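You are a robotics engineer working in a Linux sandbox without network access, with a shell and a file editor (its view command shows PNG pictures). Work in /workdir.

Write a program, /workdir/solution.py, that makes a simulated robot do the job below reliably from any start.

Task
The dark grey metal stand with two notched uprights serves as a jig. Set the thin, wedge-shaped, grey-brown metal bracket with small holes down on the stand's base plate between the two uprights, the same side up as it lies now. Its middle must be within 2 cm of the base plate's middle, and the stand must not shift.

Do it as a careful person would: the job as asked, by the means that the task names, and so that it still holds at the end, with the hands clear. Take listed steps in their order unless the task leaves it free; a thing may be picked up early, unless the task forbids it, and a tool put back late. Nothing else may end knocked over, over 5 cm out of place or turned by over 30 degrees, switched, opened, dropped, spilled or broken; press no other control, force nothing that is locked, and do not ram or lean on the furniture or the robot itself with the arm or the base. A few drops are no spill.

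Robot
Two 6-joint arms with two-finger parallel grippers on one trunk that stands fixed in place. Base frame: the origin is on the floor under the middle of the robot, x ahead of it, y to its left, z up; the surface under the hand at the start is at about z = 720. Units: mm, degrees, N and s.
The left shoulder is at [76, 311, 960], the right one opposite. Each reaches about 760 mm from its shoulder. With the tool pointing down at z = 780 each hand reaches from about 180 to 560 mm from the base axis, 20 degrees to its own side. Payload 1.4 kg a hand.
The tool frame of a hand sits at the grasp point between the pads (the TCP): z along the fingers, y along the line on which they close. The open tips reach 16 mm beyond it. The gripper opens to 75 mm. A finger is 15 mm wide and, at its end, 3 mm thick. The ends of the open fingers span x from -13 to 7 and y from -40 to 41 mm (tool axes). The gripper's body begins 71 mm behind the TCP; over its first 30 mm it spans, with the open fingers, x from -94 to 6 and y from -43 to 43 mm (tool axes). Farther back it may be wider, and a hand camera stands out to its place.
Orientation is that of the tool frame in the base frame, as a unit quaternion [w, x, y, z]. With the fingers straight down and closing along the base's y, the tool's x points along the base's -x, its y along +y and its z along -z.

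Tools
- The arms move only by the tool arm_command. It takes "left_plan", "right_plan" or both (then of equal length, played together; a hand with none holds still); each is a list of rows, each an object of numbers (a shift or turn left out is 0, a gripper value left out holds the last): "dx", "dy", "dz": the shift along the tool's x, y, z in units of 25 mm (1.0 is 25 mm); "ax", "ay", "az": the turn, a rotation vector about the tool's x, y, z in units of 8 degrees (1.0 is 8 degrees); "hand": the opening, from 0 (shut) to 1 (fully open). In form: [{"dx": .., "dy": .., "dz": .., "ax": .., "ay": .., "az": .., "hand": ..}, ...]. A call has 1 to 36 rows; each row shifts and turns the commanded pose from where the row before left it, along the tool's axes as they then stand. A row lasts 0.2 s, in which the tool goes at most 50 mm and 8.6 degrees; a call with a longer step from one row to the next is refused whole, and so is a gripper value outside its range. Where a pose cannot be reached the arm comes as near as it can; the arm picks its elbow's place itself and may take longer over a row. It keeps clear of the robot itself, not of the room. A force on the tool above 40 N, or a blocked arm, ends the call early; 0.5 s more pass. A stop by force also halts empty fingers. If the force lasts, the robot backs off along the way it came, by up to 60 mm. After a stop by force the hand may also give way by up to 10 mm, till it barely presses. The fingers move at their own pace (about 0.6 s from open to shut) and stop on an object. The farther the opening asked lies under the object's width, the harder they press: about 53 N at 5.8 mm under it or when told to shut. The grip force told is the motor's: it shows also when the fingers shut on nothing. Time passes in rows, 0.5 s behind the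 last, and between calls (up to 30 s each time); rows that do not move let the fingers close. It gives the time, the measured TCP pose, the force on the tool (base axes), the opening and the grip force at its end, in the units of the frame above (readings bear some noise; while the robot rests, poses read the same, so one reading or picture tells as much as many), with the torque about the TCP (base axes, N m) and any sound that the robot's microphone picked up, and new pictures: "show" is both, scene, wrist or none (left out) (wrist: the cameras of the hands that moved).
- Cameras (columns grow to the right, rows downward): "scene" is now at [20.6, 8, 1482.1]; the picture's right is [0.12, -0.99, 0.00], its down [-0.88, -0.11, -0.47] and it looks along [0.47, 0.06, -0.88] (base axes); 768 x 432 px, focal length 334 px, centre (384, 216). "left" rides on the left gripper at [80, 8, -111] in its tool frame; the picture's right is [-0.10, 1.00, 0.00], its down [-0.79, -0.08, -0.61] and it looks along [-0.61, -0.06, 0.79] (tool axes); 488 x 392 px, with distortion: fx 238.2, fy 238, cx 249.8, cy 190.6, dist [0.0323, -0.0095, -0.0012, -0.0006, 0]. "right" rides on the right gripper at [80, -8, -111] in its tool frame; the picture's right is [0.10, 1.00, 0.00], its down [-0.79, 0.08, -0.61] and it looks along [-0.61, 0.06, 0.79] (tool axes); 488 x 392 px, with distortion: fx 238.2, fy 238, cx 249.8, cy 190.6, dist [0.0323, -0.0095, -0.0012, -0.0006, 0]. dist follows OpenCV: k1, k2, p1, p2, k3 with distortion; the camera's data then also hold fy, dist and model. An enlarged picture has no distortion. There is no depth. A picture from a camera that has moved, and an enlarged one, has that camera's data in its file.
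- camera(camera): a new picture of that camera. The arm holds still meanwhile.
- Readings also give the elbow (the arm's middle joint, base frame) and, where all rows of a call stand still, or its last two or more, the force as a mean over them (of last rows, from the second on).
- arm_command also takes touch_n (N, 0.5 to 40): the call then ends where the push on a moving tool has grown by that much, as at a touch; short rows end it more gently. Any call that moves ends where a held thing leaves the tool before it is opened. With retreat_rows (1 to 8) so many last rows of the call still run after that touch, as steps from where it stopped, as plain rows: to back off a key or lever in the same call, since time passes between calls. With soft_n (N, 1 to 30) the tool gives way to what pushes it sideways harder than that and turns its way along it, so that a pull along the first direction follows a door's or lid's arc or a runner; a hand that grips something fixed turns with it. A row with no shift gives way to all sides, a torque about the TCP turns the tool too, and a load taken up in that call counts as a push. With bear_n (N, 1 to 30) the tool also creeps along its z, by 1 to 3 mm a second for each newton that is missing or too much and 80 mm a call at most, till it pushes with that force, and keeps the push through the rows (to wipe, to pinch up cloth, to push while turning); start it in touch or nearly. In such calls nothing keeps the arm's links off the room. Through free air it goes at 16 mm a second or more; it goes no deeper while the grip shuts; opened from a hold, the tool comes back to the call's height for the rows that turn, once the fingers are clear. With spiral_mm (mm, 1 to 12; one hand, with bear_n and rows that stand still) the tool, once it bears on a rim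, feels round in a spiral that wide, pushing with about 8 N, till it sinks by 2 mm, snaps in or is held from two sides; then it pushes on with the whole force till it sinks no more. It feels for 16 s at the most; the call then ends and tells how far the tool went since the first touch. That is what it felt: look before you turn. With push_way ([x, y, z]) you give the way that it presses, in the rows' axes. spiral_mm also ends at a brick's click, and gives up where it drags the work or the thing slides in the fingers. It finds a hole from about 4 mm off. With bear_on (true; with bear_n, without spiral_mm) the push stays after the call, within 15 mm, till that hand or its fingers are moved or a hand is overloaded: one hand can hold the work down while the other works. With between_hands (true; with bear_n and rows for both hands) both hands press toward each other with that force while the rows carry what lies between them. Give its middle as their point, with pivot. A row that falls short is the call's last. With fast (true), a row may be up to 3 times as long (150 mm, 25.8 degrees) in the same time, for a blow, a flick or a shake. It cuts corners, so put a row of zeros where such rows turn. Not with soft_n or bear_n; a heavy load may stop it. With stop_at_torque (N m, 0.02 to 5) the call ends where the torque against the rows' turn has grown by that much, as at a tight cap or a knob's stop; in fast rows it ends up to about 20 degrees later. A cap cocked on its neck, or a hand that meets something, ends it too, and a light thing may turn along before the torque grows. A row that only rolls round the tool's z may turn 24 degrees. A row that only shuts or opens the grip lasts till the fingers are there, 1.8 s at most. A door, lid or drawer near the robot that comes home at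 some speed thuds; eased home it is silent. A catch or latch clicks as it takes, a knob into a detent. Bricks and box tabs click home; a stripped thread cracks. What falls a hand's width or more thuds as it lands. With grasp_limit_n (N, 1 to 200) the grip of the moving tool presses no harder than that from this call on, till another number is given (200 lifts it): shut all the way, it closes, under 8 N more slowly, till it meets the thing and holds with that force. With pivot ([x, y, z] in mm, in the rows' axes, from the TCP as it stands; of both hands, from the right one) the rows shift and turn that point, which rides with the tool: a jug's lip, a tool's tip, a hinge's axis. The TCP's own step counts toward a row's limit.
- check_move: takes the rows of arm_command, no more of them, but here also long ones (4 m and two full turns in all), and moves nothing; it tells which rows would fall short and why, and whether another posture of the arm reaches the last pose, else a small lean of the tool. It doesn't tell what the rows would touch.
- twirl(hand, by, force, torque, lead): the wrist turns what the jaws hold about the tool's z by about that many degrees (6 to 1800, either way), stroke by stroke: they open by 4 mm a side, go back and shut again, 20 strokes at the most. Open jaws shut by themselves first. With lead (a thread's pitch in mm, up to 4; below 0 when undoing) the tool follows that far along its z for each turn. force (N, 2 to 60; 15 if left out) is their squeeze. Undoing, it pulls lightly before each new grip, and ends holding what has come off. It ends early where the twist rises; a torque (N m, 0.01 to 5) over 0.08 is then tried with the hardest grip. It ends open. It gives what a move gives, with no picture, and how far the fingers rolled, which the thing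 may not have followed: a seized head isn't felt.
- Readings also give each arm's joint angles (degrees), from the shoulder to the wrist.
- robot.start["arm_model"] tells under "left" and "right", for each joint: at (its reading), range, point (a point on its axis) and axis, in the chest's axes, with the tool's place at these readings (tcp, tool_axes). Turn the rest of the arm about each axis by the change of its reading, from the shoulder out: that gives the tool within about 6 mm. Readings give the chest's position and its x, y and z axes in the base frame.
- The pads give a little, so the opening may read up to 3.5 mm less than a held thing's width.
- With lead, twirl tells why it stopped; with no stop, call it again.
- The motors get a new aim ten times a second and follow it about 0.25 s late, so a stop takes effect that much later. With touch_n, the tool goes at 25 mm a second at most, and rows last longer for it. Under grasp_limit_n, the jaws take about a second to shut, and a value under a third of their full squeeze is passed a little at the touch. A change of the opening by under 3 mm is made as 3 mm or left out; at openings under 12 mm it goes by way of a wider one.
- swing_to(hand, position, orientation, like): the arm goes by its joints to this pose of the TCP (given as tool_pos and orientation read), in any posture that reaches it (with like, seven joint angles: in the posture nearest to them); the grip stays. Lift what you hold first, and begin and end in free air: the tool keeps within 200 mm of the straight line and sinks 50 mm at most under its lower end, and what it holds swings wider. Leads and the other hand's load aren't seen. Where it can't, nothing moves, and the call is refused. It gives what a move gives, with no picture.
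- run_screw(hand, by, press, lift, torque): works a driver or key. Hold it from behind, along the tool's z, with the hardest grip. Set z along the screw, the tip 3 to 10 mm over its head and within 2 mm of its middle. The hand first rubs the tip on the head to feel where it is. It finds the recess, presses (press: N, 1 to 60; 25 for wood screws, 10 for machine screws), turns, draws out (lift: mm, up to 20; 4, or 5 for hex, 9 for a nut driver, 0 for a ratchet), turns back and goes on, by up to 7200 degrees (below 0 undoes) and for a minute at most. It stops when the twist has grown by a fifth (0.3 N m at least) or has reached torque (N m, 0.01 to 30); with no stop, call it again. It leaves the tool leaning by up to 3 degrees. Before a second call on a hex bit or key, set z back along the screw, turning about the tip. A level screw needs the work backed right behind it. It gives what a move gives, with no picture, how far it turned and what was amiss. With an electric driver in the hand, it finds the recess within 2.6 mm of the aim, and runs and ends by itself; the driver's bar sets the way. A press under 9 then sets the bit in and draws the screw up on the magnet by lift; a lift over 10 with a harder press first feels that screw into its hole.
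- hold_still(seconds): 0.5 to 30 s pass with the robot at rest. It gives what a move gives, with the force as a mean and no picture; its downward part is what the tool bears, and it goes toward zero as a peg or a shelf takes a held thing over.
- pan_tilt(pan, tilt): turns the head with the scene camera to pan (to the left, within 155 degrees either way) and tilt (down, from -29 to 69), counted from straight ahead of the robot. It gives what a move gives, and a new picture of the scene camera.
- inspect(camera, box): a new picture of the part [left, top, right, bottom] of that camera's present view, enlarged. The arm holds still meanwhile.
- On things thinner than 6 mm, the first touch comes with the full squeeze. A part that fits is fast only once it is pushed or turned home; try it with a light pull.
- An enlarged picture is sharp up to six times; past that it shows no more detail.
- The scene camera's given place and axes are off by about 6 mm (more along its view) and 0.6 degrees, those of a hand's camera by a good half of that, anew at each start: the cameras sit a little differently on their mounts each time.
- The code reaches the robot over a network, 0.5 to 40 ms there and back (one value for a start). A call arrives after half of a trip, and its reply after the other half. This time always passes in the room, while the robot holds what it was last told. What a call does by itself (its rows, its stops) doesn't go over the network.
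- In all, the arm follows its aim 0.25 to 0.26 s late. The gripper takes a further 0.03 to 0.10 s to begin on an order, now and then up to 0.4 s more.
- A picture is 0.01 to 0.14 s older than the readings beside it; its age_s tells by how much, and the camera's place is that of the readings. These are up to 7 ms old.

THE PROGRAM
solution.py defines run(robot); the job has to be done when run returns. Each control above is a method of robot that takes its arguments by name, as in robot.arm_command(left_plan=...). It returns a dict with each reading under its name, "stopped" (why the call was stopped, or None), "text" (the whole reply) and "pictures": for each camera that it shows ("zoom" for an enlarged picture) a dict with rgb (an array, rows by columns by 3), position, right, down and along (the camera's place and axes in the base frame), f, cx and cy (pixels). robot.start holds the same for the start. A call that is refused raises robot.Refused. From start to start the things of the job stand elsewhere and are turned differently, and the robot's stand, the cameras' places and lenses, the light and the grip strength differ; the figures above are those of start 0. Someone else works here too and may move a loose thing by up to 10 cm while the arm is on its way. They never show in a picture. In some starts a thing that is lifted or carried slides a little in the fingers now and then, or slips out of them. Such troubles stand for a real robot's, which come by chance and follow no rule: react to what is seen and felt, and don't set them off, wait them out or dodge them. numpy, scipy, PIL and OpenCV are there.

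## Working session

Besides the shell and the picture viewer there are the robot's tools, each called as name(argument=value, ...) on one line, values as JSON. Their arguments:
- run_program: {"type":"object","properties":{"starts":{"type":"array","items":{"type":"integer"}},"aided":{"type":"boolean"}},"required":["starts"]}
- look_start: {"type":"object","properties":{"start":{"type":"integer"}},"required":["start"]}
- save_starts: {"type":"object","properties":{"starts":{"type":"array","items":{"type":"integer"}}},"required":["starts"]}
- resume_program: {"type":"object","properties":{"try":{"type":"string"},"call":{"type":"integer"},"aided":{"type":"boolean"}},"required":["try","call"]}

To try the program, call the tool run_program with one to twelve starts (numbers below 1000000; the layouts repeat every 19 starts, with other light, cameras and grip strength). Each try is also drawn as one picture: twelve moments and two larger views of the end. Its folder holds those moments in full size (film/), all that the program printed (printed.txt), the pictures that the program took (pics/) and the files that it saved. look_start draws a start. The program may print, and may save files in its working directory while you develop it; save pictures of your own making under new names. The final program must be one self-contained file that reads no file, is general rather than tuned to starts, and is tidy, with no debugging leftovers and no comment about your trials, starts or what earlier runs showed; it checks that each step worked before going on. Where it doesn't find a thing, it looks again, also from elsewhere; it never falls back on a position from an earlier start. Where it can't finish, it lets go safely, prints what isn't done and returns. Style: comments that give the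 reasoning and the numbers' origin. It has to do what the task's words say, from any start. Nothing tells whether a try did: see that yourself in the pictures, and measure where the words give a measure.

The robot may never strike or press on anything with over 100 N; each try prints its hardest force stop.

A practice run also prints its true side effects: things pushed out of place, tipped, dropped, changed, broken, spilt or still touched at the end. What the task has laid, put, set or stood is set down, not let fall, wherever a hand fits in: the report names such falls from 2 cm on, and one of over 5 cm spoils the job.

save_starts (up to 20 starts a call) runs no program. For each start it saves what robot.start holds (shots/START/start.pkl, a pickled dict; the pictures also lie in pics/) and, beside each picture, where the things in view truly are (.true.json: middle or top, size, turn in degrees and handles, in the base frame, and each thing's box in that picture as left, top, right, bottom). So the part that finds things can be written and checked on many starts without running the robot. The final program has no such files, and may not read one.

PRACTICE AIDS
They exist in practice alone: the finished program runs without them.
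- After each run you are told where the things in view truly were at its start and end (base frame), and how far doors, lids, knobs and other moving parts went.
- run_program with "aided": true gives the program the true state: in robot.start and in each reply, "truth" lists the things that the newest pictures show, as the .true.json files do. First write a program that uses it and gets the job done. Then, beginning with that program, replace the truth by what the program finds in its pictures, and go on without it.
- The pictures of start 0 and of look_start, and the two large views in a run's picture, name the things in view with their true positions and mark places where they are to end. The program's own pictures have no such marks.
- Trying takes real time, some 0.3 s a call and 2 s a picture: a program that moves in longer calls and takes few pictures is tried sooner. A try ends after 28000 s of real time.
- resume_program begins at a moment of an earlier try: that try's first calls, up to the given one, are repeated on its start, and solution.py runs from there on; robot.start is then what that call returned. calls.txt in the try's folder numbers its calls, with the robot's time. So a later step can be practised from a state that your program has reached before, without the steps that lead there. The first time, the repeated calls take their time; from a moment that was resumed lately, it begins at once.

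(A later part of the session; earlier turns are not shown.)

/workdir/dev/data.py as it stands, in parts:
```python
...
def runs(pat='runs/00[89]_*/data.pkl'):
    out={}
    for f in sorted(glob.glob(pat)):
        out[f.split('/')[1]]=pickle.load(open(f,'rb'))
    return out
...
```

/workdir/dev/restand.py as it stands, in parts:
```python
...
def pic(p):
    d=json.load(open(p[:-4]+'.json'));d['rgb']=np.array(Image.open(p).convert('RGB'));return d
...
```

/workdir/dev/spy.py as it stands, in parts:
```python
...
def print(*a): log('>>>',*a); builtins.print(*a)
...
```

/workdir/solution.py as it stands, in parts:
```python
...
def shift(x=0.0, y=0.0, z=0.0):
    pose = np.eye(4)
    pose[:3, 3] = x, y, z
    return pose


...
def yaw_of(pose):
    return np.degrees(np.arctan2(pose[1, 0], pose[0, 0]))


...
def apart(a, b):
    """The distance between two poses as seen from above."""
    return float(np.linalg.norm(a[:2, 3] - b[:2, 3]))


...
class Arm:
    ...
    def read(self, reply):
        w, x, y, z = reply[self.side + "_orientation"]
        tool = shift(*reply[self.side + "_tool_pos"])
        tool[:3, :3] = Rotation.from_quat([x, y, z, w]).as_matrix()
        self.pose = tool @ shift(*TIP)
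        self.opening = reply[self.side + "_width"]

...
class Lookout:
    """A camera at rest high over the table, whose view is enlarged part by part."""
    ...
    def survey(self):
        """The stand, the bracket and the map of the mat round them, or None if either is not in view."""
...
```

View /tmp/hand113097.png

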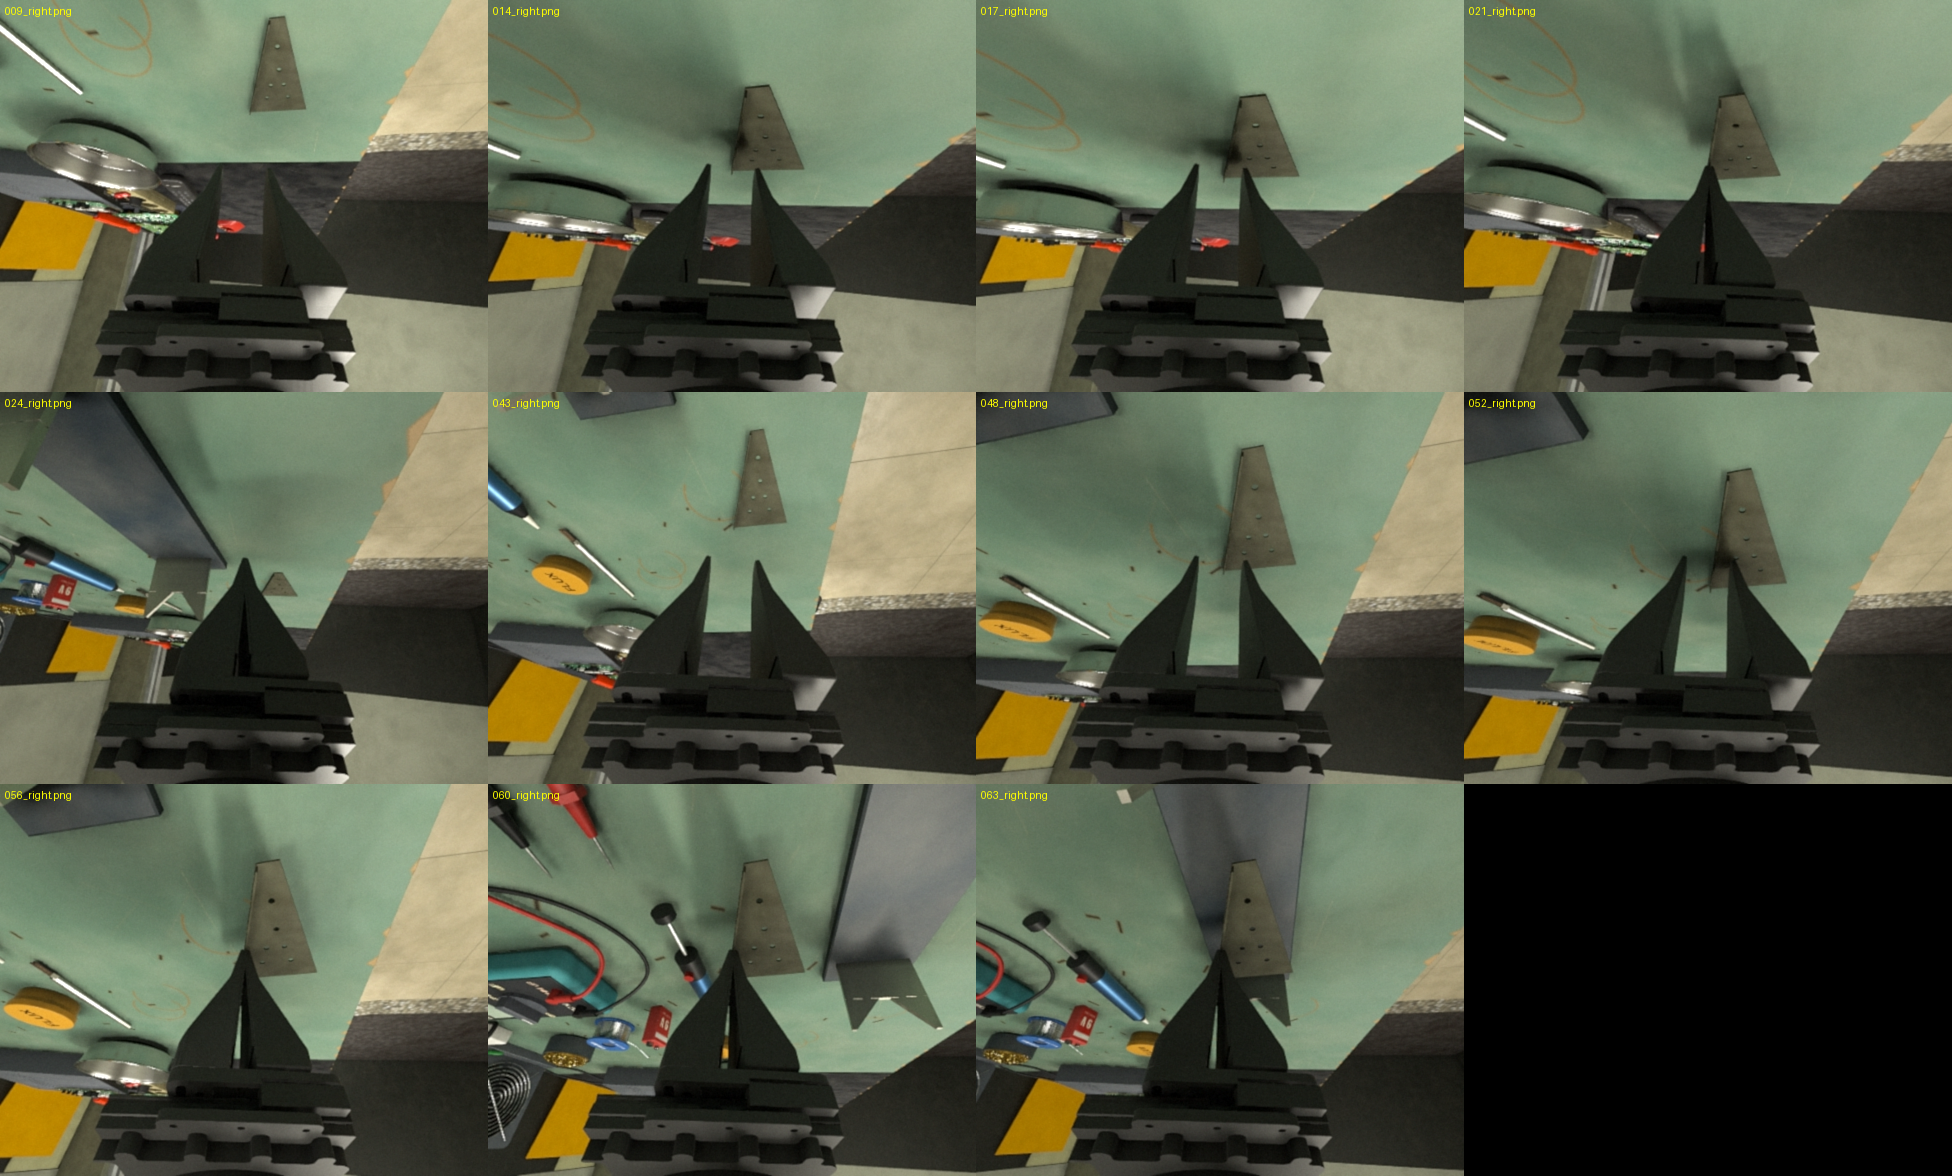

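run_program(starts=[741624,493485,564261,814435,920266,766681,809662,196291,776102,18878,658108,78838])

```text
start 741624: the program ran to its end; ended at 47 s after 48 calls; force stops 0; side effects: none; picture: runs/036_start741624/film.png
truly, at the start (base frame, mm): bent shield plate middle [604.0, -10.0, 722.0], turned -135.0 degrees; soldering iron rest middle [522.0, -180.0, 753.0], turned -45.0 degrees; solder sucker plunger middle [482.0, -331.0, 730.0], slid to -0.0 (shut 0.0, open 36.0); blue solder sucker middle [560.0, -253.0, 730.0], turned -135.0 degrees; red meter probe middle [422.0, -413.0, 727.0], turned -135.0 degrees; black meter probe middle [450.0, -441.0, 727.0], turned -135.0 degrees
truly, at the end (base frame, mm): bent shield plate middle [527.0, -179.0, 730.0], turned -136.0 degrees; soldering iron rest middle [522.0, -180.0, 753.0], turned -45.0 degrees; red meter probe middle [422.0, -413.0, 727.0], turned -135.0 degrees; black meter probe middle [450.0, -441.0, 727.0], turned -135.0 degrees; solder sucker plunger middle [482.0, -331.0, 730.0], slid to -0.0 (shut 0.0, open 36.0); solder sucker release button middle [518.0, -295.0, 743.0], slid to -0.0 (shut 0.0, open 3.0); red test lead middle [473.0, -507.0, 725.0]; blue solder sucker middle [560.0, -253.0, 730.0], turned -135.0 degrees; black test lead middle [509.0, -525.0, 724.0]; multimeter dial middle [643.0, -402.0, 757.0], turned to 0.0 degrees (shut 0.0, open 180.0)
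truly, parts that move: solder sucker plunger slides from 0 (shut) to 36 (open) mm: -0 at the start, -0 to -0 on the way, -0 at the end; multimeter dial turns from 0 (shut) to 180 (open) degrees: 0 at the start, 0 to 0 on the way, 0 at the end; solder sucker release button slides from 0 (shut) to 3 (open) mm: -0 at the start, -0 to -0 on the way, -0 at the end; red strip switch turns from -12 (shut) to 12 (open) degrees: -12 at the start, -12 to -12 on the way, -12 at the end
Looking again: the bracket lies 15 mm from where it was thought to be.
Done: the bracket lies on the base plate, 8 mm from its middle.

start 493485: the program ran to its end; ended at 57 s after 60 calls; force stops 0; side effects: none; picture: runs/036_start493485/film.png
truly, at the start (base frame, mm): bent shield plate middle [588.0, -59.0, 722.0], turned -135.0 degrees; soldering iron rest middle [453.0, -179.0, 753.0], turned -45.0 degrees; red meter probe middle [457.0, -378.0, 727.0], turned -135.0 degrees; solder sucker plunger middle [518.0, -295.0, 730.0], slid to -0.0 (shut 0.0, open 36.0); black meter probe middle [485.0, -406.0, 727.0], turned -135.0 degrees; blue solder sucker middle [595.0, -218.0, 730.0], turned -135.0 degrees; red test lead middle [509.0, -472.0, 725.0]; black test lead middle [545.0, -489.0, 724.0]; block battery middle [679.0, -240.0, 744.0], turned -125.0 degrees; multimeter dial middle [678.0, -367.0, 757.0], turned to 0.0 degrees (shut 0.0, open 180.0)
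truly, at the end (base frame, mm): bent shield plate middle [455.0, -179.0, 730.0], turned -134.0 degrees; soldering iron rest middle [453.0, -179.0, 753.0], turned -45.0 degrees; red meter probe middle [457.0, -378.0, 727.0], turned -135.0 degrees; black meter probe middle [485.0, -406.0, 727.0], turned -135.0 degrees; solder sucker plunger middle [518.0, -295.0, 730.0], slid to -0.0 (shut 0.0, open 36.0); red test lead middle [509.0, -472.0, 725.0]; solder sucker release button middle [554.0, -259.0, 743.0], slid to -0.0 (shut 0.0, open 3.0); black test lead middle [545.0, -489.0, 724.0]; blue solder sucker middle [595.0, -218.0, 730.0], turned -135.0 degrees
truly, parts that move: solder sucker plunger slides from 0 (shut) to 36 (open) mm: -0 at the start, -0 to -0 on the way, -0 at the end; multimeter dial turns from 0 (shut) to 180 (open) degrees: 0 at the start, 0 to 0 on the way, 0 at the end; solder sucker release button slides from 0 (shut) to 3 (open) mm: -0 at the start, -0 to -0 on the way, -0 at the end
Done: the bracket lies on the base plate, 4 mm from its middle.

start 564261: the program ran to its end; ended at 54 s after 57 calls; force stops 0; side effects: none; picture: runs/036_start564261/film.png
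truly, at the start (base frame, mm): bent shield plate middle [600.0, 72.0, 722.0], turned -135.0 degrees; soldering iron rest middle [533.0, -130.0, 753.0], turned -45.0 degrees; red meter probe middle [493.0, -413.0, 727.0], turned -135.0 degrees; blue solder sucker middle [630.0, -253.0, 730.0], turned -135.0 degrees; black meter probe middle [521.0, -441.0, 727.0], turned -135.0 degrees
truly, at the end (base frame, mm): bent shield plate middle [539.0, -129.0, 730.0], turned -136.0 degrees; soldering iron rest middle [533.0, -130.0, 753.0], turned -45.0 degrees; red meter probe middle [493.0, -413.0, 727.0], turned -135.0 degrees; black meter probe middle [521.0, -441.0, 727.0], turned -135.0 degrees; solder sucker plunger middle [553.0, -331.0, 730.0], slid to -0.0 (shut 0.0, open 36.0); red test lead middle [544.0, -507.0, 725.0]; blue solder sucker middle [630.0, -253.0, 730.0], turned -135.0 degrees; black test lead middle [580.0, -525.0, 724.0]
truly, parts that move: solder sucker plunger slides from 0 (shut) to 36 (open) mm: -0 at the start, -0 to -0 on the way, -0 at the end; solder sucker release button slides from 0 (shut) to 3 (open) mm: -0 at the start, -0 to -0 on the way, -0 at the end; red strip switch turns from -12 (shut) to 12 (open) degrees: -12 at the start, -12 to -12 on the way, -12 at the end; multimeter dial turns from 0 (shut) to 180 (open) degrees: 0 at the start, 0 to 0 on the way, 0 at the end
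Done: the bracket lies on the base plate, 9 mm from its middle.

start 814435: the program ran to its end; ended at 71 s after 71 calls; force stops 0; side effects: none; picture: runs/036_start814435/film.png
truly, at the start (base frame, mm): bent shield plate middle [626.0, 188.0, 722.0], turned -135.0 degrees; soldering iron rest middle [349.0, -160.0, 753.0], turned -45.0 degrees; solder sucker plunger middle [482.0, -260.0, 730.0], slid to -0.0 (shut 0.0, open 36.0); solder sucker release button middle [518.0, -224.0, 743.0], slid to -0.0 (shut 0.0, open 3.0); red meter probe middle [422.0, -342.0, 727.0], turned -135.0 degrees; blue solder sucker middle [560.0, -183.0, 730.0], turned -135.0 degrees; black meter probe middle [450.0, -370.0, 727.0], turned -135.0 degrees; block battery middle [643.0, -205.0, 744.0], turned -125.0 degrees; red test lead middle [473.0, -437.0, 725.0]; small flux brush middle [655.0, -61.0, 724.0], turned -133.0 degrees; black test lead middle [509.0, -454.0, 724.0]; teal multimeter middle [651.0, -339.0, 741.0], turned -135.0 degrees; flux tin lid middle [693.0, -99.0, 739.0], turned -135.0 degrees; tin of flux paste middle [693.0, -99.0, 730.0], turned -135.0 degrees; reel of solder wire middle [741.0, -229.0, 737.0], turned -135.0 degrees
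truly, at the end (base frame, mm): bent shield plate middle [356.0, -160.0, 730.0], turned -139.0 degrees; soldering iron rest middle [349.0, -160.0, 753.0], turned -45.0 degrees; red meter probe middle [422.0, -342.0, 727.0], turned -135.0 degrees; black meter probe middle [450.0, -370.0, 727.0], turned -135.0 degrees; solder sucker plunger middle [482.0, -260.0, 730.0], slid to -0.0 (shut 0.0, open 36.0); red test lead middle [473.0, -437.0, 725.0]; black test lead middle [509.0, -454.0, 724.0]; blue solder sucker middle [560.0, -183.0, 730.0], turned -135.0 degrees; multimeter dial middle [643.0, -332.0, 757.0], turned to 0.0 degrees (shut 0.0, open 180.0)
truly, parts that move: solder sucker plunger slides from 0 (shut) to 36 (open) mm: -0 at the start, -0 to -0 on the way, -0 at the end; solder sucker release button slides from 0 (shut) to 3 (open) mm: -0 at the start, -0 to -0 on the way, -0 at the end; multimeter dial turns from 0 (shut) to 180 (open) degrees: 0 at the start, 0 to 0 on the way, 0 at the end; red strip switch turns from -12 (shut) to 12 (open) degrees: -12 at the start, -12 to -12 on the way, -12 at the end
Looking again: the bracket lies 17 mm from where it was thought to be.
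Done: the bracket lies on the base plate, 10 mm from its middle.

start 920266: the program ran to its end; ended at 69 s after 70 calls; force stops 0; side effects: none; picture: runs/036_start920266/film.png
truly, at the start (base frame, mm): bent shield plate middle [657.0, 114.0, 722.0], turned -135.0 degrees; soldering iron rest middle [361.0, -144.0, 753.0], turned -45.0 degrees; solder sucker plunger middle [482.0, -331.0, 730.0], slid to -0.0 (shut 0.0, open 36.0); blue solder sucker middle [560.0, -253.0, 730.0], turned -135.0 degrees; red meter probe middle [422.0, -413.0, 727.0], turned -135.0 degrees
truly, at the end (base frame, mm): bent shield plate middle [360.0, -140.0, 730.0], turned -133.0 degrees; soldering iron rest middle [361.0, -144.0, 753.0], turned -45.0 degrees; red meter probe middle [422.0, -413.0, 727.0], turned -135.0 degrees; black meter probe middle [450.0, -441.0, 727.0], turned -135.0 degrees; solder sucker plunger middle [482.0, -331.0, 730.0], slid to -0.0 (shut 0.0, open 36.0); red test lead middle [473.0, -507.0, 725.0]; blue solder sucker middle [560.0, -253.0, 730.0], turned -135.0 degrees; black test lead middle [509.0, -525.0, 724.0]; multimeter dial middle [643.0, -402.0, 757.0], turned to 0.0 degrees (shut 0.0, open 180.0)
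truly, parts that move: solder sucker plunger slides from 0 (shut) to 36 (open) mm: -0 at the start, -0 to -0 on the way, -0 at the end; multimeter dial turns from 0 (shut) to 180 (open) degrees: 0 at the start, 0 to 0 on the way, 0 at the end; solder sucker release button slides from 0 (shut) to 3 (open) mm: -0 at the start, -0 to -0 on the way, -0 at the end; red strip switch turns from -12 (shut) to 12 (open) degrees: -12 at the start, -12 to -12 on the way, -12 at the end
Looking again: the bracket lies 15 mm from where it was thought to be.
Done: the bracket lies on the base plate, 6 mm from its middle.

start 766681: the program ran to its end; ended at 58 s after 61 calls; force stops 0; side effects: none; picture: runs/036_start766681/film.png
truly, at the start (base frame, mm): bent shield plate middle [600.0, 97.0, 722.0], turned -135.0 degrees; soldering iron rest middle [388.0, -124.0, 753.0], turned -45.0 degrees; solder sucker plunger middle [518.0, -295.0, 730.0], slid to -0.0 (shut 0.0, open 36.0); blue solder sucker middle [595.0, -218.0, 730.0], turned -135.0 degrees; red meter probe middle [457.0, -378.0, 727.0], turned -135.0 degrees; black meter probe middle [485.0, -406.0, 727.0], turned -135.0 degrees; small flux brush middle [690.0, -97.0, 724.0], turned -133.0 degrees
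truly, at the end (base frame, mm): bent shield plate middle [388.0, -122.0, 730.0], turned -131.0 degrees; soldering iron rest middle [388.0, -124.0, 753.0], turned -45.0 degrees; red meter probe middle [457.0, -378.0, 727.0], turned -135.0 degrees; black meter probe middle [485.0, -406.0, 727.0], turned -135.0 degrees; solder sucker plunger middle [518.0, -295.0, 730.0], slid to -0.0 (shut 0.0, open 36.0); red test lead middle [509.0, -472.0, 725.0]; black test lead middle [545.0, -489.0, 724.0]; blue solder sucker middle [595.0, -218.0, 730.0], turned -135.0 degrees
truly, parts that move: solder sucker plunger slides from 0 (shut) to 36 (open) mm: -0 at the start, -0 to -0 on the way, -0 at the end; solder sucker release button slides from 0 (shut) to 3 (open) mm: -0 at the start, -0 to -0 on the way, -0 at the end; red strip switch turns from -12 (shut) to 12 (open) degrees: -12 at the start, -12 to -12 on the way, -12 at the end; multimeter dial turns from 0 (shut) to 180 (open) degrees: 0 at the start, 0 to 0 on the way, 0 at the end
Done: the bracket lies on the base plate, 5 mm from its middle.

start 809662: the program ran to its end; ended at 70 s after 70 calls; force stops 0; side effects: none; picture: runs/036_start809662/film.png
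truly, at the start (base frame, mm): bent shield plate middle [628.0, 93.0, 722.0], turned -135.0 degrees; soldering iron rest middle [501.0, -98.0, 753.0], turned -45.0 degrees; solder sucker plunger middle [553.0, -331.0, 730.0], slid to -0.0 (shut 0.0, open 36.0); blue solder sucker middle [630.0, -253.0, 730.0], turned -135.0 degrees; red meter probe middle [493.0, -413.0, 727.0], turned -135.0 degrees; black meter probe middle [521.0, -441.0, 727.0], turned -135.0 degrees
truly, at the end (base frame, mm): bent shield plate middle [504.0, -97.0, 730.0], turned -134.0 degrees; soldering iron rest middle [501.0, -98.0, 753.0], turned -45.0 degrees; red meter probe middle [493.0, -413.0, 727.0], turned -135.0 degrees; black meter probe middle [521.0, -441.0, 727.0], turned -135.0 degrees; solder sucker plunger middle [553.0, -331.0, 730.0], slid to -0.0 (shut 0.0, open 36.0); red test lead middle [544.0, -507.0, 725.0]; blue solder sucker middle [630.0, -253.0, 730.0], turned -135.0 degrees
truly, parts that move: solder sucker plunger slides from 0 (shut) to 36 (open) mm: -0 at the start, -0 to -0 on the way, -0 at the end; solder sucker release button slides from 0 (shut) to 3 (open) mm: -0 at the start, -0 to -0 on the way, -0 at the end; multimeter dial turns from 0 (shut) to 180 (open) degrees: 0 at the start, 0 to 0 on the way, 0 at the end
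Looking again: the bracket lies 20 mm from where it was thought to be.
Done: the bracket lies on the base plate, 7 mm from its middle.

start 196291: the program ran to its end; ended at 95 s after 98 calls; force stops 0; side effects: none; picture: runs/036_start196291/film.png
truly, at the start (base frame, mm): bent shield plate middle [595.0, 120.0, 722.0], turned -135.0 degrees; soldering iron rest middle [347.0, -156.0, 753.0], turned -45.0 degrees; solder sucker release button middle [518.0, -295.0, 743.0], slid to -0.0 (shut 0.0, open 3.0); blue solder sucker middle [560.0, -253.0, 730.0], turned -135.0 degrees; solder sucker plunger middle [482.0, -331.0, 730.0], slid to -0.0 (shut 0.0, open 36.0); red meter probe middle [422.0, -413.0, 727.0], turned -135.0 degrees; small flux brush middle [655.0, -132.0, 724.0], turned -133.0 degrees; flux tin lid middle [693.0, -170.0, 739.0], turned -135.0 degrees; black meter probe middle [450.0, -441.0, 727.0], turned -135.0 degrees; tin of flux paste middle [693.0, -170.0, 730.0], turned -135.0 degrees; multimeter dial middle [643.0, -402.0, 757.0], turned to 0.0 degrees (shut 0.0, open 180.0); red test lead middle [473.0, -507.0, 725.0]; teal multimeter middle [651.0, -410.0, 741.0], turned -135.0 degrees; reel of solder wire middle [741.0, -300.0, 737.0], turned -135.0 degrees
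truly, at the end (base frame, mm): bent shield plate middle [344.0, -153.0, 730.0], turned -133.0 degrees; soldering iron rest middle [347.0, -156.0, 753.0], turned -45.0 degrees; red meter probe middle [422.0, -413.0, 727.0], turned -135.0 degrees; black meter probe middle [450.0, -441.0, 727.0], turned -135.0 degrees; red test lead middle [473.0, -507.0, 725.0]; blue solder sucker middle [560.0, -253.0, 730.0], turned -135.0 degrees; black test lead middle [509.0, -525.0, 724.0]
truly, parts that move: solder sucker release button slides from 0 (shut) to 3 (open) mm: -0 at the start, -0 to -0 on the way, -0 at the end; solder sucker plunger slides from 0 (shut) to 36 (open) mm: -0 at the start, -0 to -0 on the way, -0 at the end; multimeter dial turns from 0 (shut) to 180 (open) degrees: 0 at the start, 0 to 0 on the way, 0 at the end; red strip switch turns from -12 (shut) to 12 (open) degrees: -12 at the start, -12 to -12 on the way, -12 at the end
Looking again: the bracket lies 26 mm from where it was thought to be.
Looking again: the bracket lies 16 mm from where it was thought to be.
Done: the bracket lies on the base plate, 6 mm from its middle.

start 776102: the program ran to its end; ended at 65 s after 70 calls; force stops 0; side effects: none; picture: runs/036_start776102/film.png
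truly, at the start (base frame, mm): bent shield plate middle [571.0, 49.0, 722.0], turned -135.0 degrees; soldering iron rest middle [373.0, -226.0, 753.0], turned -45.0 degrees; solder sucker plunger middle [482.0, -331.0, 730.0], slid to -0.0 (shut 0.0, open 36.0); blue solder sucker middle [560.0, -253.0, 730.0], turned -135.0 degrees; red meter probe middle [422.0, -413.0, 727.0], turned -135.0 degrees; black meter probe middle [450.0, -441.0, 727.0], turned -135.0 degrees; block battery middle [643.0, -276.0, 744.0], turned -125.0 degrees; small flux brush middle [655.0, -132.0, 724.0], turned -133.0 degrees; red test lead middle [473.0, -507.0, 725.0]; multimeter dial middle [643.0, -402.0, 757.0], turned to 0.0 degrees (shut 0.0, open 180.0); flux tin lid middle [693.0, -170.0, 739.0], turned -135.0 degrees; tin of flux paste middle [693.0, -170.0, 730.0], turned -135.0 degrees; black test lead middle [509.0, -525.0, 724.0]; teal multimeter middle [651.0, -410.0, 741.0], turned -135.0 degrees
truly, at the end (base frame, mm): bent shield plate middle [380.0, -224.0, 730.0], turned -132.0 degrees; soldering iron rest middle [373.0, -226.0, 753.0], turned -45.0 degrees; red meter probe middle [422.0, -413.0, 727.0], turned -135.0 degrees; black meter probe middle [450.0, -441.0, 727.0], turned -135.0 degrees; solder sucker plunger middle [482.0, -331.0, 730.0], slid to -0.0 (shut 0.0, open 36.0); red test lead middle [473.0, -507.0, 725.0]; blue solder sucker middle [560.0, -253.0, 730.0], turned -135.0 degrees; black test lead middle [509.0, -525.0, 724.0]; multimeter dial middle [643.0, -402.0, 757.0], turned to 0.0 degrees (shut 0.0, open 180.0)
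truly, parts that move: solder sucker plunger slides from 0 (shut) to 36 (open) mm: -0 at the start, -0 to -0 on the way, -0 at the end; multimeter dial turns from 0 (shut) to 180 (open) degrees: 0 at the start, 0 to 0 on the way, 0 at the end; solder sucker release button slides from 0 (shut) to 3 (open) mm: -0 at the start, -0 to -0 on the way, -0 at the end; red strip switch turns from -12 (shut) to 12 (open) degrees: -12 at the start, -12 to -12 on the way, -12 at the end
Looking again: the bracket lies 16 mm from where it was thought to be.
Done: the bracket lies on the base plate, 10 mm from its middle.

start 18878: the program ran to its end; ended at 80 s after 87 calls; force stops 0; side effects: none; picture: runs/036_start18878/film.png
truly, at the start (base frame, mm): bent shield plate middle [589.0, 105.0, 722.0], turned -135.0 degrees; soldering iron rest middle [503.0, -258.0, 753.0], turned -45.0 degrees; solder sucker plunger middle [518.0, -366.0, 730.0], slid to -0.0 (shut 0.0, open 36.0); blue solder sucker middle [595.0, -289.0, 730.0], turned -135.0 degrees; red meter probe middle [457.0, -448.0, 727.0], turned -135.0 degrees; black meter probe middle [485.0, -476.0, 727.0], turned -135.0 degrees
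truly, at the end (base frame, mm): bent shield plate middle [502.0, -256.0, 730.0], turned -132.0 degrees; soldering iron rest middle [503.0, -258.0, 753.0], turned -45.0 degrees; red meter probe middle [457.0, -448.0, 727.0], turned -135.0 degrees; solder sucker plunger middle [518.0, -366.0, 730.0], slid to -0.0 (shut 0.0, open 36.0); black meter probe middle [485.0, -476.0, 727.0], turned -135.0 degrees; solder sucker release button middle [554.0, -330.0, 743.0], slid to -0.0 (shut 0.0, open 3.0); red test lead middle [509.0, -543.0, 725.0]; blue solder sucker middle [595.0, -289.0, 730.0], turned -135.0 degrees; black test lead middle [545.0, -560.0, 724.0]
truly, parts that move: solder sucker plunger slides from 0 (shut) to 36 (open) mm: -0 at the start, -0 to -0 on the way, -0 at the end; solder sucker release button slides from 0 (shut) to 3 (open) mm: -0 at the start, -0 to -0 on the way, -0 at the end; red strip switch turns from -12 (shut) to 12 (open) degrees: -12 at the start, -12 to -12 on the way, -12 at the end; multimeter dial turns from 0 (shut) to 180 (open) degrees: 0 at the start, 0 to 0 on the way, 0 at the end
Done: the bracket lies on the base plate, 4 mm from its middle.

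start 658108: the program ran to its end; ended at 34 s after 37 calls; force stops 0; side effects: none; picture: runs/036_start658108/film.png
truly, at the start (base frame, mm): bent shield plate middle [513.0, 88.0, 722.0], turned -135.0 degrees; soldering iron rest middle [477.0, -125.0, 753.0], turned -45.0 degrees; solder sucker plunger middle [518.0, -295.0, 730.0], slid to -0.0 (shut 0.0, open 36.0); red meter probe middle [457.0, -378.0, 727.0], turned -135.0 degrees; blue solder sucker middle [595.0, -218.0, 730.0], turned -135.0 degrees; black meter probe middle [485.0, -406.0, 727.0], turned -135.0 degrees; block battery middle [679.0, -240.0, 744.0], turned -125.0 degrees; red test lead middle [509.0, -472.0, 725.0]; small flux brush middle [690.0, -97.0, 724.0], turned -133.0 degrees; multimeter dial middle [678.0, -367.0, 757.0], turned to 0.0 degrees (shut 0.0, open 180.0); flux tin lid middle [728.0, -134.0, 739.0], turned -135.0 degrees; black test lead middle [545.0, -489.0, 724.0]; tin of flux paste middle [728.0, -134.0, 730.0], turned -135.0 degrees; teal multimeter middle [686.0, -375.0, 741.0], turned -135.0 degrees
truly, at the end (base frame, mm): bent shield plate middle [481.0, -127.0, 730.0], turned -135.0 degrees; soldering iron rest middle [477.0, -125.0, 753.0], turned -45.0 degrees; red meter probe middle [457.0, -378.0, 727.0], turned -135.0 degrees; black meter probe middle [485.0, -406.0, 727.0], turned -135.0 degrees; solder sucker plunger middle [518.0, -295.0, 730.0], slid to -0.0 (shut 0.0, open 36.0); red test lead middle [509.0, -472.0, 725.0]; solder sucker release button middle [554.0, -259.0, 743.0], slid to -0.0 (shut 0.0, open 3.0); black test lead middle [545.0, -489.0, 724.0]; blue solder sucker middle [595.0, -218.0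, 730.0], turned -135.0 degrees
truly, parts that move: solder sucker plunger slides from 0 (shut) to 36 (open) mm: -0 at the start, -0 to -0 on the way, -0 at the end; multimeter dial turns from 0 (shut) to 180 (open) degrees: 0 at the start, 0 to 0 on the way, 0 at the end; solder sucker release button slides from 0 (shut) to 3 (open) mm: -0 at the start, -0 to -0 on the way, -0 at the end
Done: the bracket lies on the base plate, 7 mm from its middle.

start 78838: the program ran to its end; ended at 36 s after 40 calls; force stops 0; side effects: none; picture: runs/036_start78838/film.png
truly, at the start (base frame, mm): bent shield plate middle [536.0, -48.0, 722.0], turned -135.0 degrees; soldering iron rest middle [281.0, -127.0, 753.0], turned -45.0 degrees; solder sucker plunger middle [447.0, -295.0, 730.0], slid to -0.0 (shut 0.0, open 36.0); red meter probe middle [387.0, -378.0, 727.0], turned -135.0 degrees; blue solder sucker middle [524.0, -218.0, 730.0], turned -135.0 degrees; black meter probe middle [415.0, -406.0, 727.0], turned -135.0 degrees; block battery middle [608.0, -240.0, 744.0], turned -125.0 degrees; red test lead middle [438.0, -472.0, 725.0]; multimeter dial middle [607.0, -367.0, 757.0], turned to 0.0 degrees (shut 0.0, open 180.0); small flux brush middle [619.0, -97.0, 724.0], turned -133.0 degrees
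truly, at the end (base frame, mm): bent shield plate middle [280.0, -122.0, 730.0], turned -137.0 degrees; soldering iron rest middle [281.0, -127.0, 753.0], turned -45.0 degrees; red meter probe middle [387.0, -378.0, 727.0], turned -135.0 degrees; black meter probe middle [415.0, -406.0, 727.0], turned -135.0 degrees; solder sucker plunger middle [447.0, -295.0, 730.0], slid to -0.0 (shut 0.0, open 36.0); red test lead middle [438.0, -472.0, 725.0]; black test lead middle [474.0, -489.0, 724.0]; blue solder sucker middle [524.0, -218.0, 730.0], turned -135.0 degrees; multimeter dial middle [607.0, -367.0, 757.0], turned to 0.0 degrees (shut 0.0, open 180.0); block battery middle [608.0, -240.0, 744.0], turned -125.0 degrees; teal multimeter middle [615.0, -375.0, 741.0], turned -135.0 degrees
truly, parts that move: solder sucker plunger slides from 0 (shut) to 36 (open) mm: -0 at the start, -0 to -0 on the way, -0 at the end; multimeter dial turns from 0 (shut) to 180 (open) degrees: 0 at the start, 0 to 0 on the way, 0 at the end; solder sucker release button slides from 0 (shut) to 3 (open) mm: -0 at the start, -0 to -0 on the way, -0 at the end
Done: the bracket lies on the base plate, 8 mm from its middle.
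```

```bash
cd /workdir && cat > dev/rounds.py <<'E'
"""Where the head saw the bracket in each round of past runs."""
import sys,glob,os
sys.path.insert(0,'dev')
from restand import S,pic,np
def one(d):
    files=sorted(glob.glob(d+'/pics/*.png'))
    idx=[i for i,f in enumerate(files) if f.endswith('_scene.png') and not os.path.basename(f).startswith('000')]
    out=[]
    for i in idx:
        class R:
            k=i
            def inspect(s,camera,box):
                s.k+=1; return {'pictures':{'zoom':pic(files[s.k])}}
        st,b,_=S.Lookout(R(),'scene',{'pictures':{'scene':pic(files[i])}}).survey()
        out.append(f"({b[0,3]:.0f},{b[1,3]:.0f},{S.yaw_of(b):.0f}; {S.apart(b@S.shift(*S.MIDDLE),st):.0f})")
    return os.path.basename(d)+' '+' '.join(out)+' | '+str(open(d+'/printed.txt').read().count('Looking'))
if __name__=='__main__':
    from multiprocessing import Pool
    with Pool(4) as p: print('\n'.join(p.map(one,sys.argv[1:])))
E
python dev/rounds.py runs/035_* runs/036_* 2>&1 | tail -30 | cut -c1-220
grep -l "mm from where" runs/035_*/printed.txt runs/036_*/printed.txt | wc -l
cmp solution.py runs/036_start78838/solution.py && cmp solution.py runs/035_start52340/solution.py && echo same; grep -nE "open\(|pickle|truth|start [0-9]|TODO" solution.py; python -m pyflakes solution.py 2>&1 | head
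```

```text
035_start113097 (574,44,-135; 340) (440,-53,-134; 191) (380,-231,-132; 4) | 1
035_start117387 (503,96,-135; 219) (503,97,-135; 219) (469,-119,-135; 5) | 1
035_start176746 (518,-40,-135; 148) (375,-16,-135; 3) | 0
035_start232013 (499,-12,-135; 228) (329,-162,-135; 3) | 0
035_start377974 (536,-34,-136; 270) (279,-112,-138; 2) | 0
035_start52340 (506,69,-136; 192) (467,-119,-135; 5) | 0
035_start556269 (521,105,-135; 303) (474,-195,-135; 5) | 0
035_start670957 (603,-99,-135; 112) (492,-78,-133; 1) | 0
035_start764676 (597,121,-135; 376) (523,71,-136; 290) (349,-153,-133; 6) | 0
035_start790204 (462,-22,-135; 167) (374,-163,-133; 2) | 0
035_start863656 (594,102,-135; 376) (569,48,-136; 317) (510,-259,-134; 8) | 0
035_start987585 (591,120,-135; 206) (591,120,-135; 206) (555,50,-135; 139) (555,49,-135; 140) (590,-88,-133; 3) | 2
036_start18878 (590,105,-134; 376) (566,46,-135; 313) (517,-252,-132; 14) (507,-257,-131; 4) | 0
036_start196291 (583,136,-135; 376) (583,136,-135; 376) (519,74,-136; 287) (519,74,-136; 287) (502,68,-136; 271) (331,-137,-133; 6) | 2
036_start493485 (591,-50,-135; 184) (541,-14,-135; 181) (456,-170,-134; 4) | 0
036_start564261 (602,74,-135; 216) (567,40,-136; 174) (541,-127,-137; 9) | 0
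036_start658108 (513,85,-135; 219) (481,-131,-135; 7) | 0
036_start741624 (592,-20,-135; 192) (592,-20,-135; 192) (515,-189,-136; 8) | 1
036_start766681 (611,97,-135; 311) (495,31,-136; 186) (398,-123,-131; 5) | 0
036_start776102 (573,54,-135; 342) (573,54,-135; 342) (555,45,-136; 325) (385,-219,-132; 10) | 1
036_start78838 (535,-49,-136; 269) (279,-120,-137; 8) | 0
036_start809662 (631,100,-135; 233) (631,100,-135; 233) (571,63,-135; 171) (507,-90,-134; 7) | 1
036_start814435 (620,192,-135; 450) (620,192,-135; 450) (507,85,-135; 297) (352,-159,-139; 10) | 1
036_start920266 (668,119,-135; 398) (611,-37,-135; 265) (611,-37,-135; 265) (370,-137,-133; 6) | 1
8
same
python3.13: No module named pyflakes
```

View /workdir/runs/036_start18878/film.png

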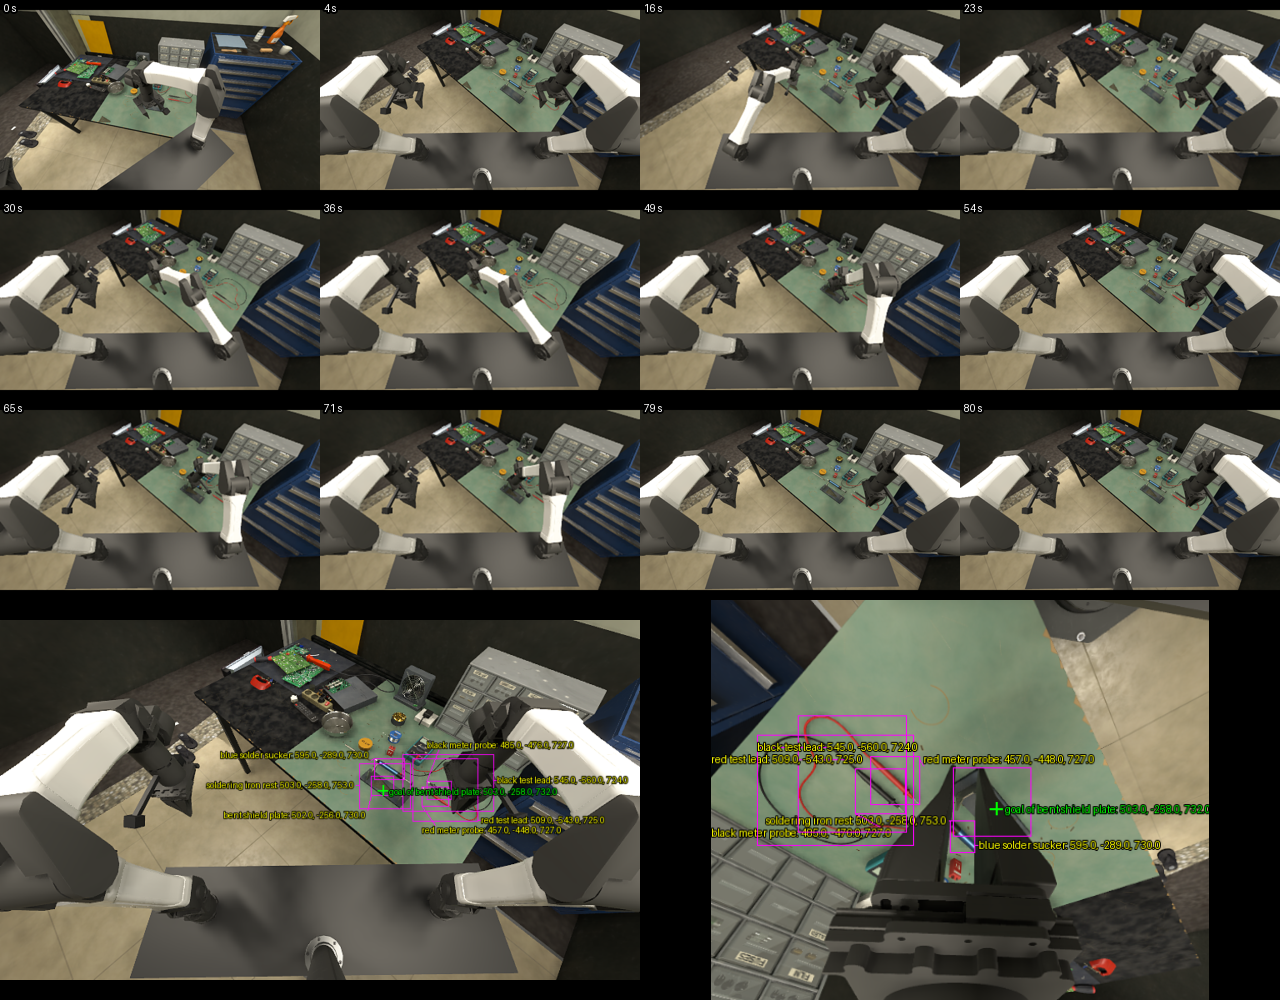

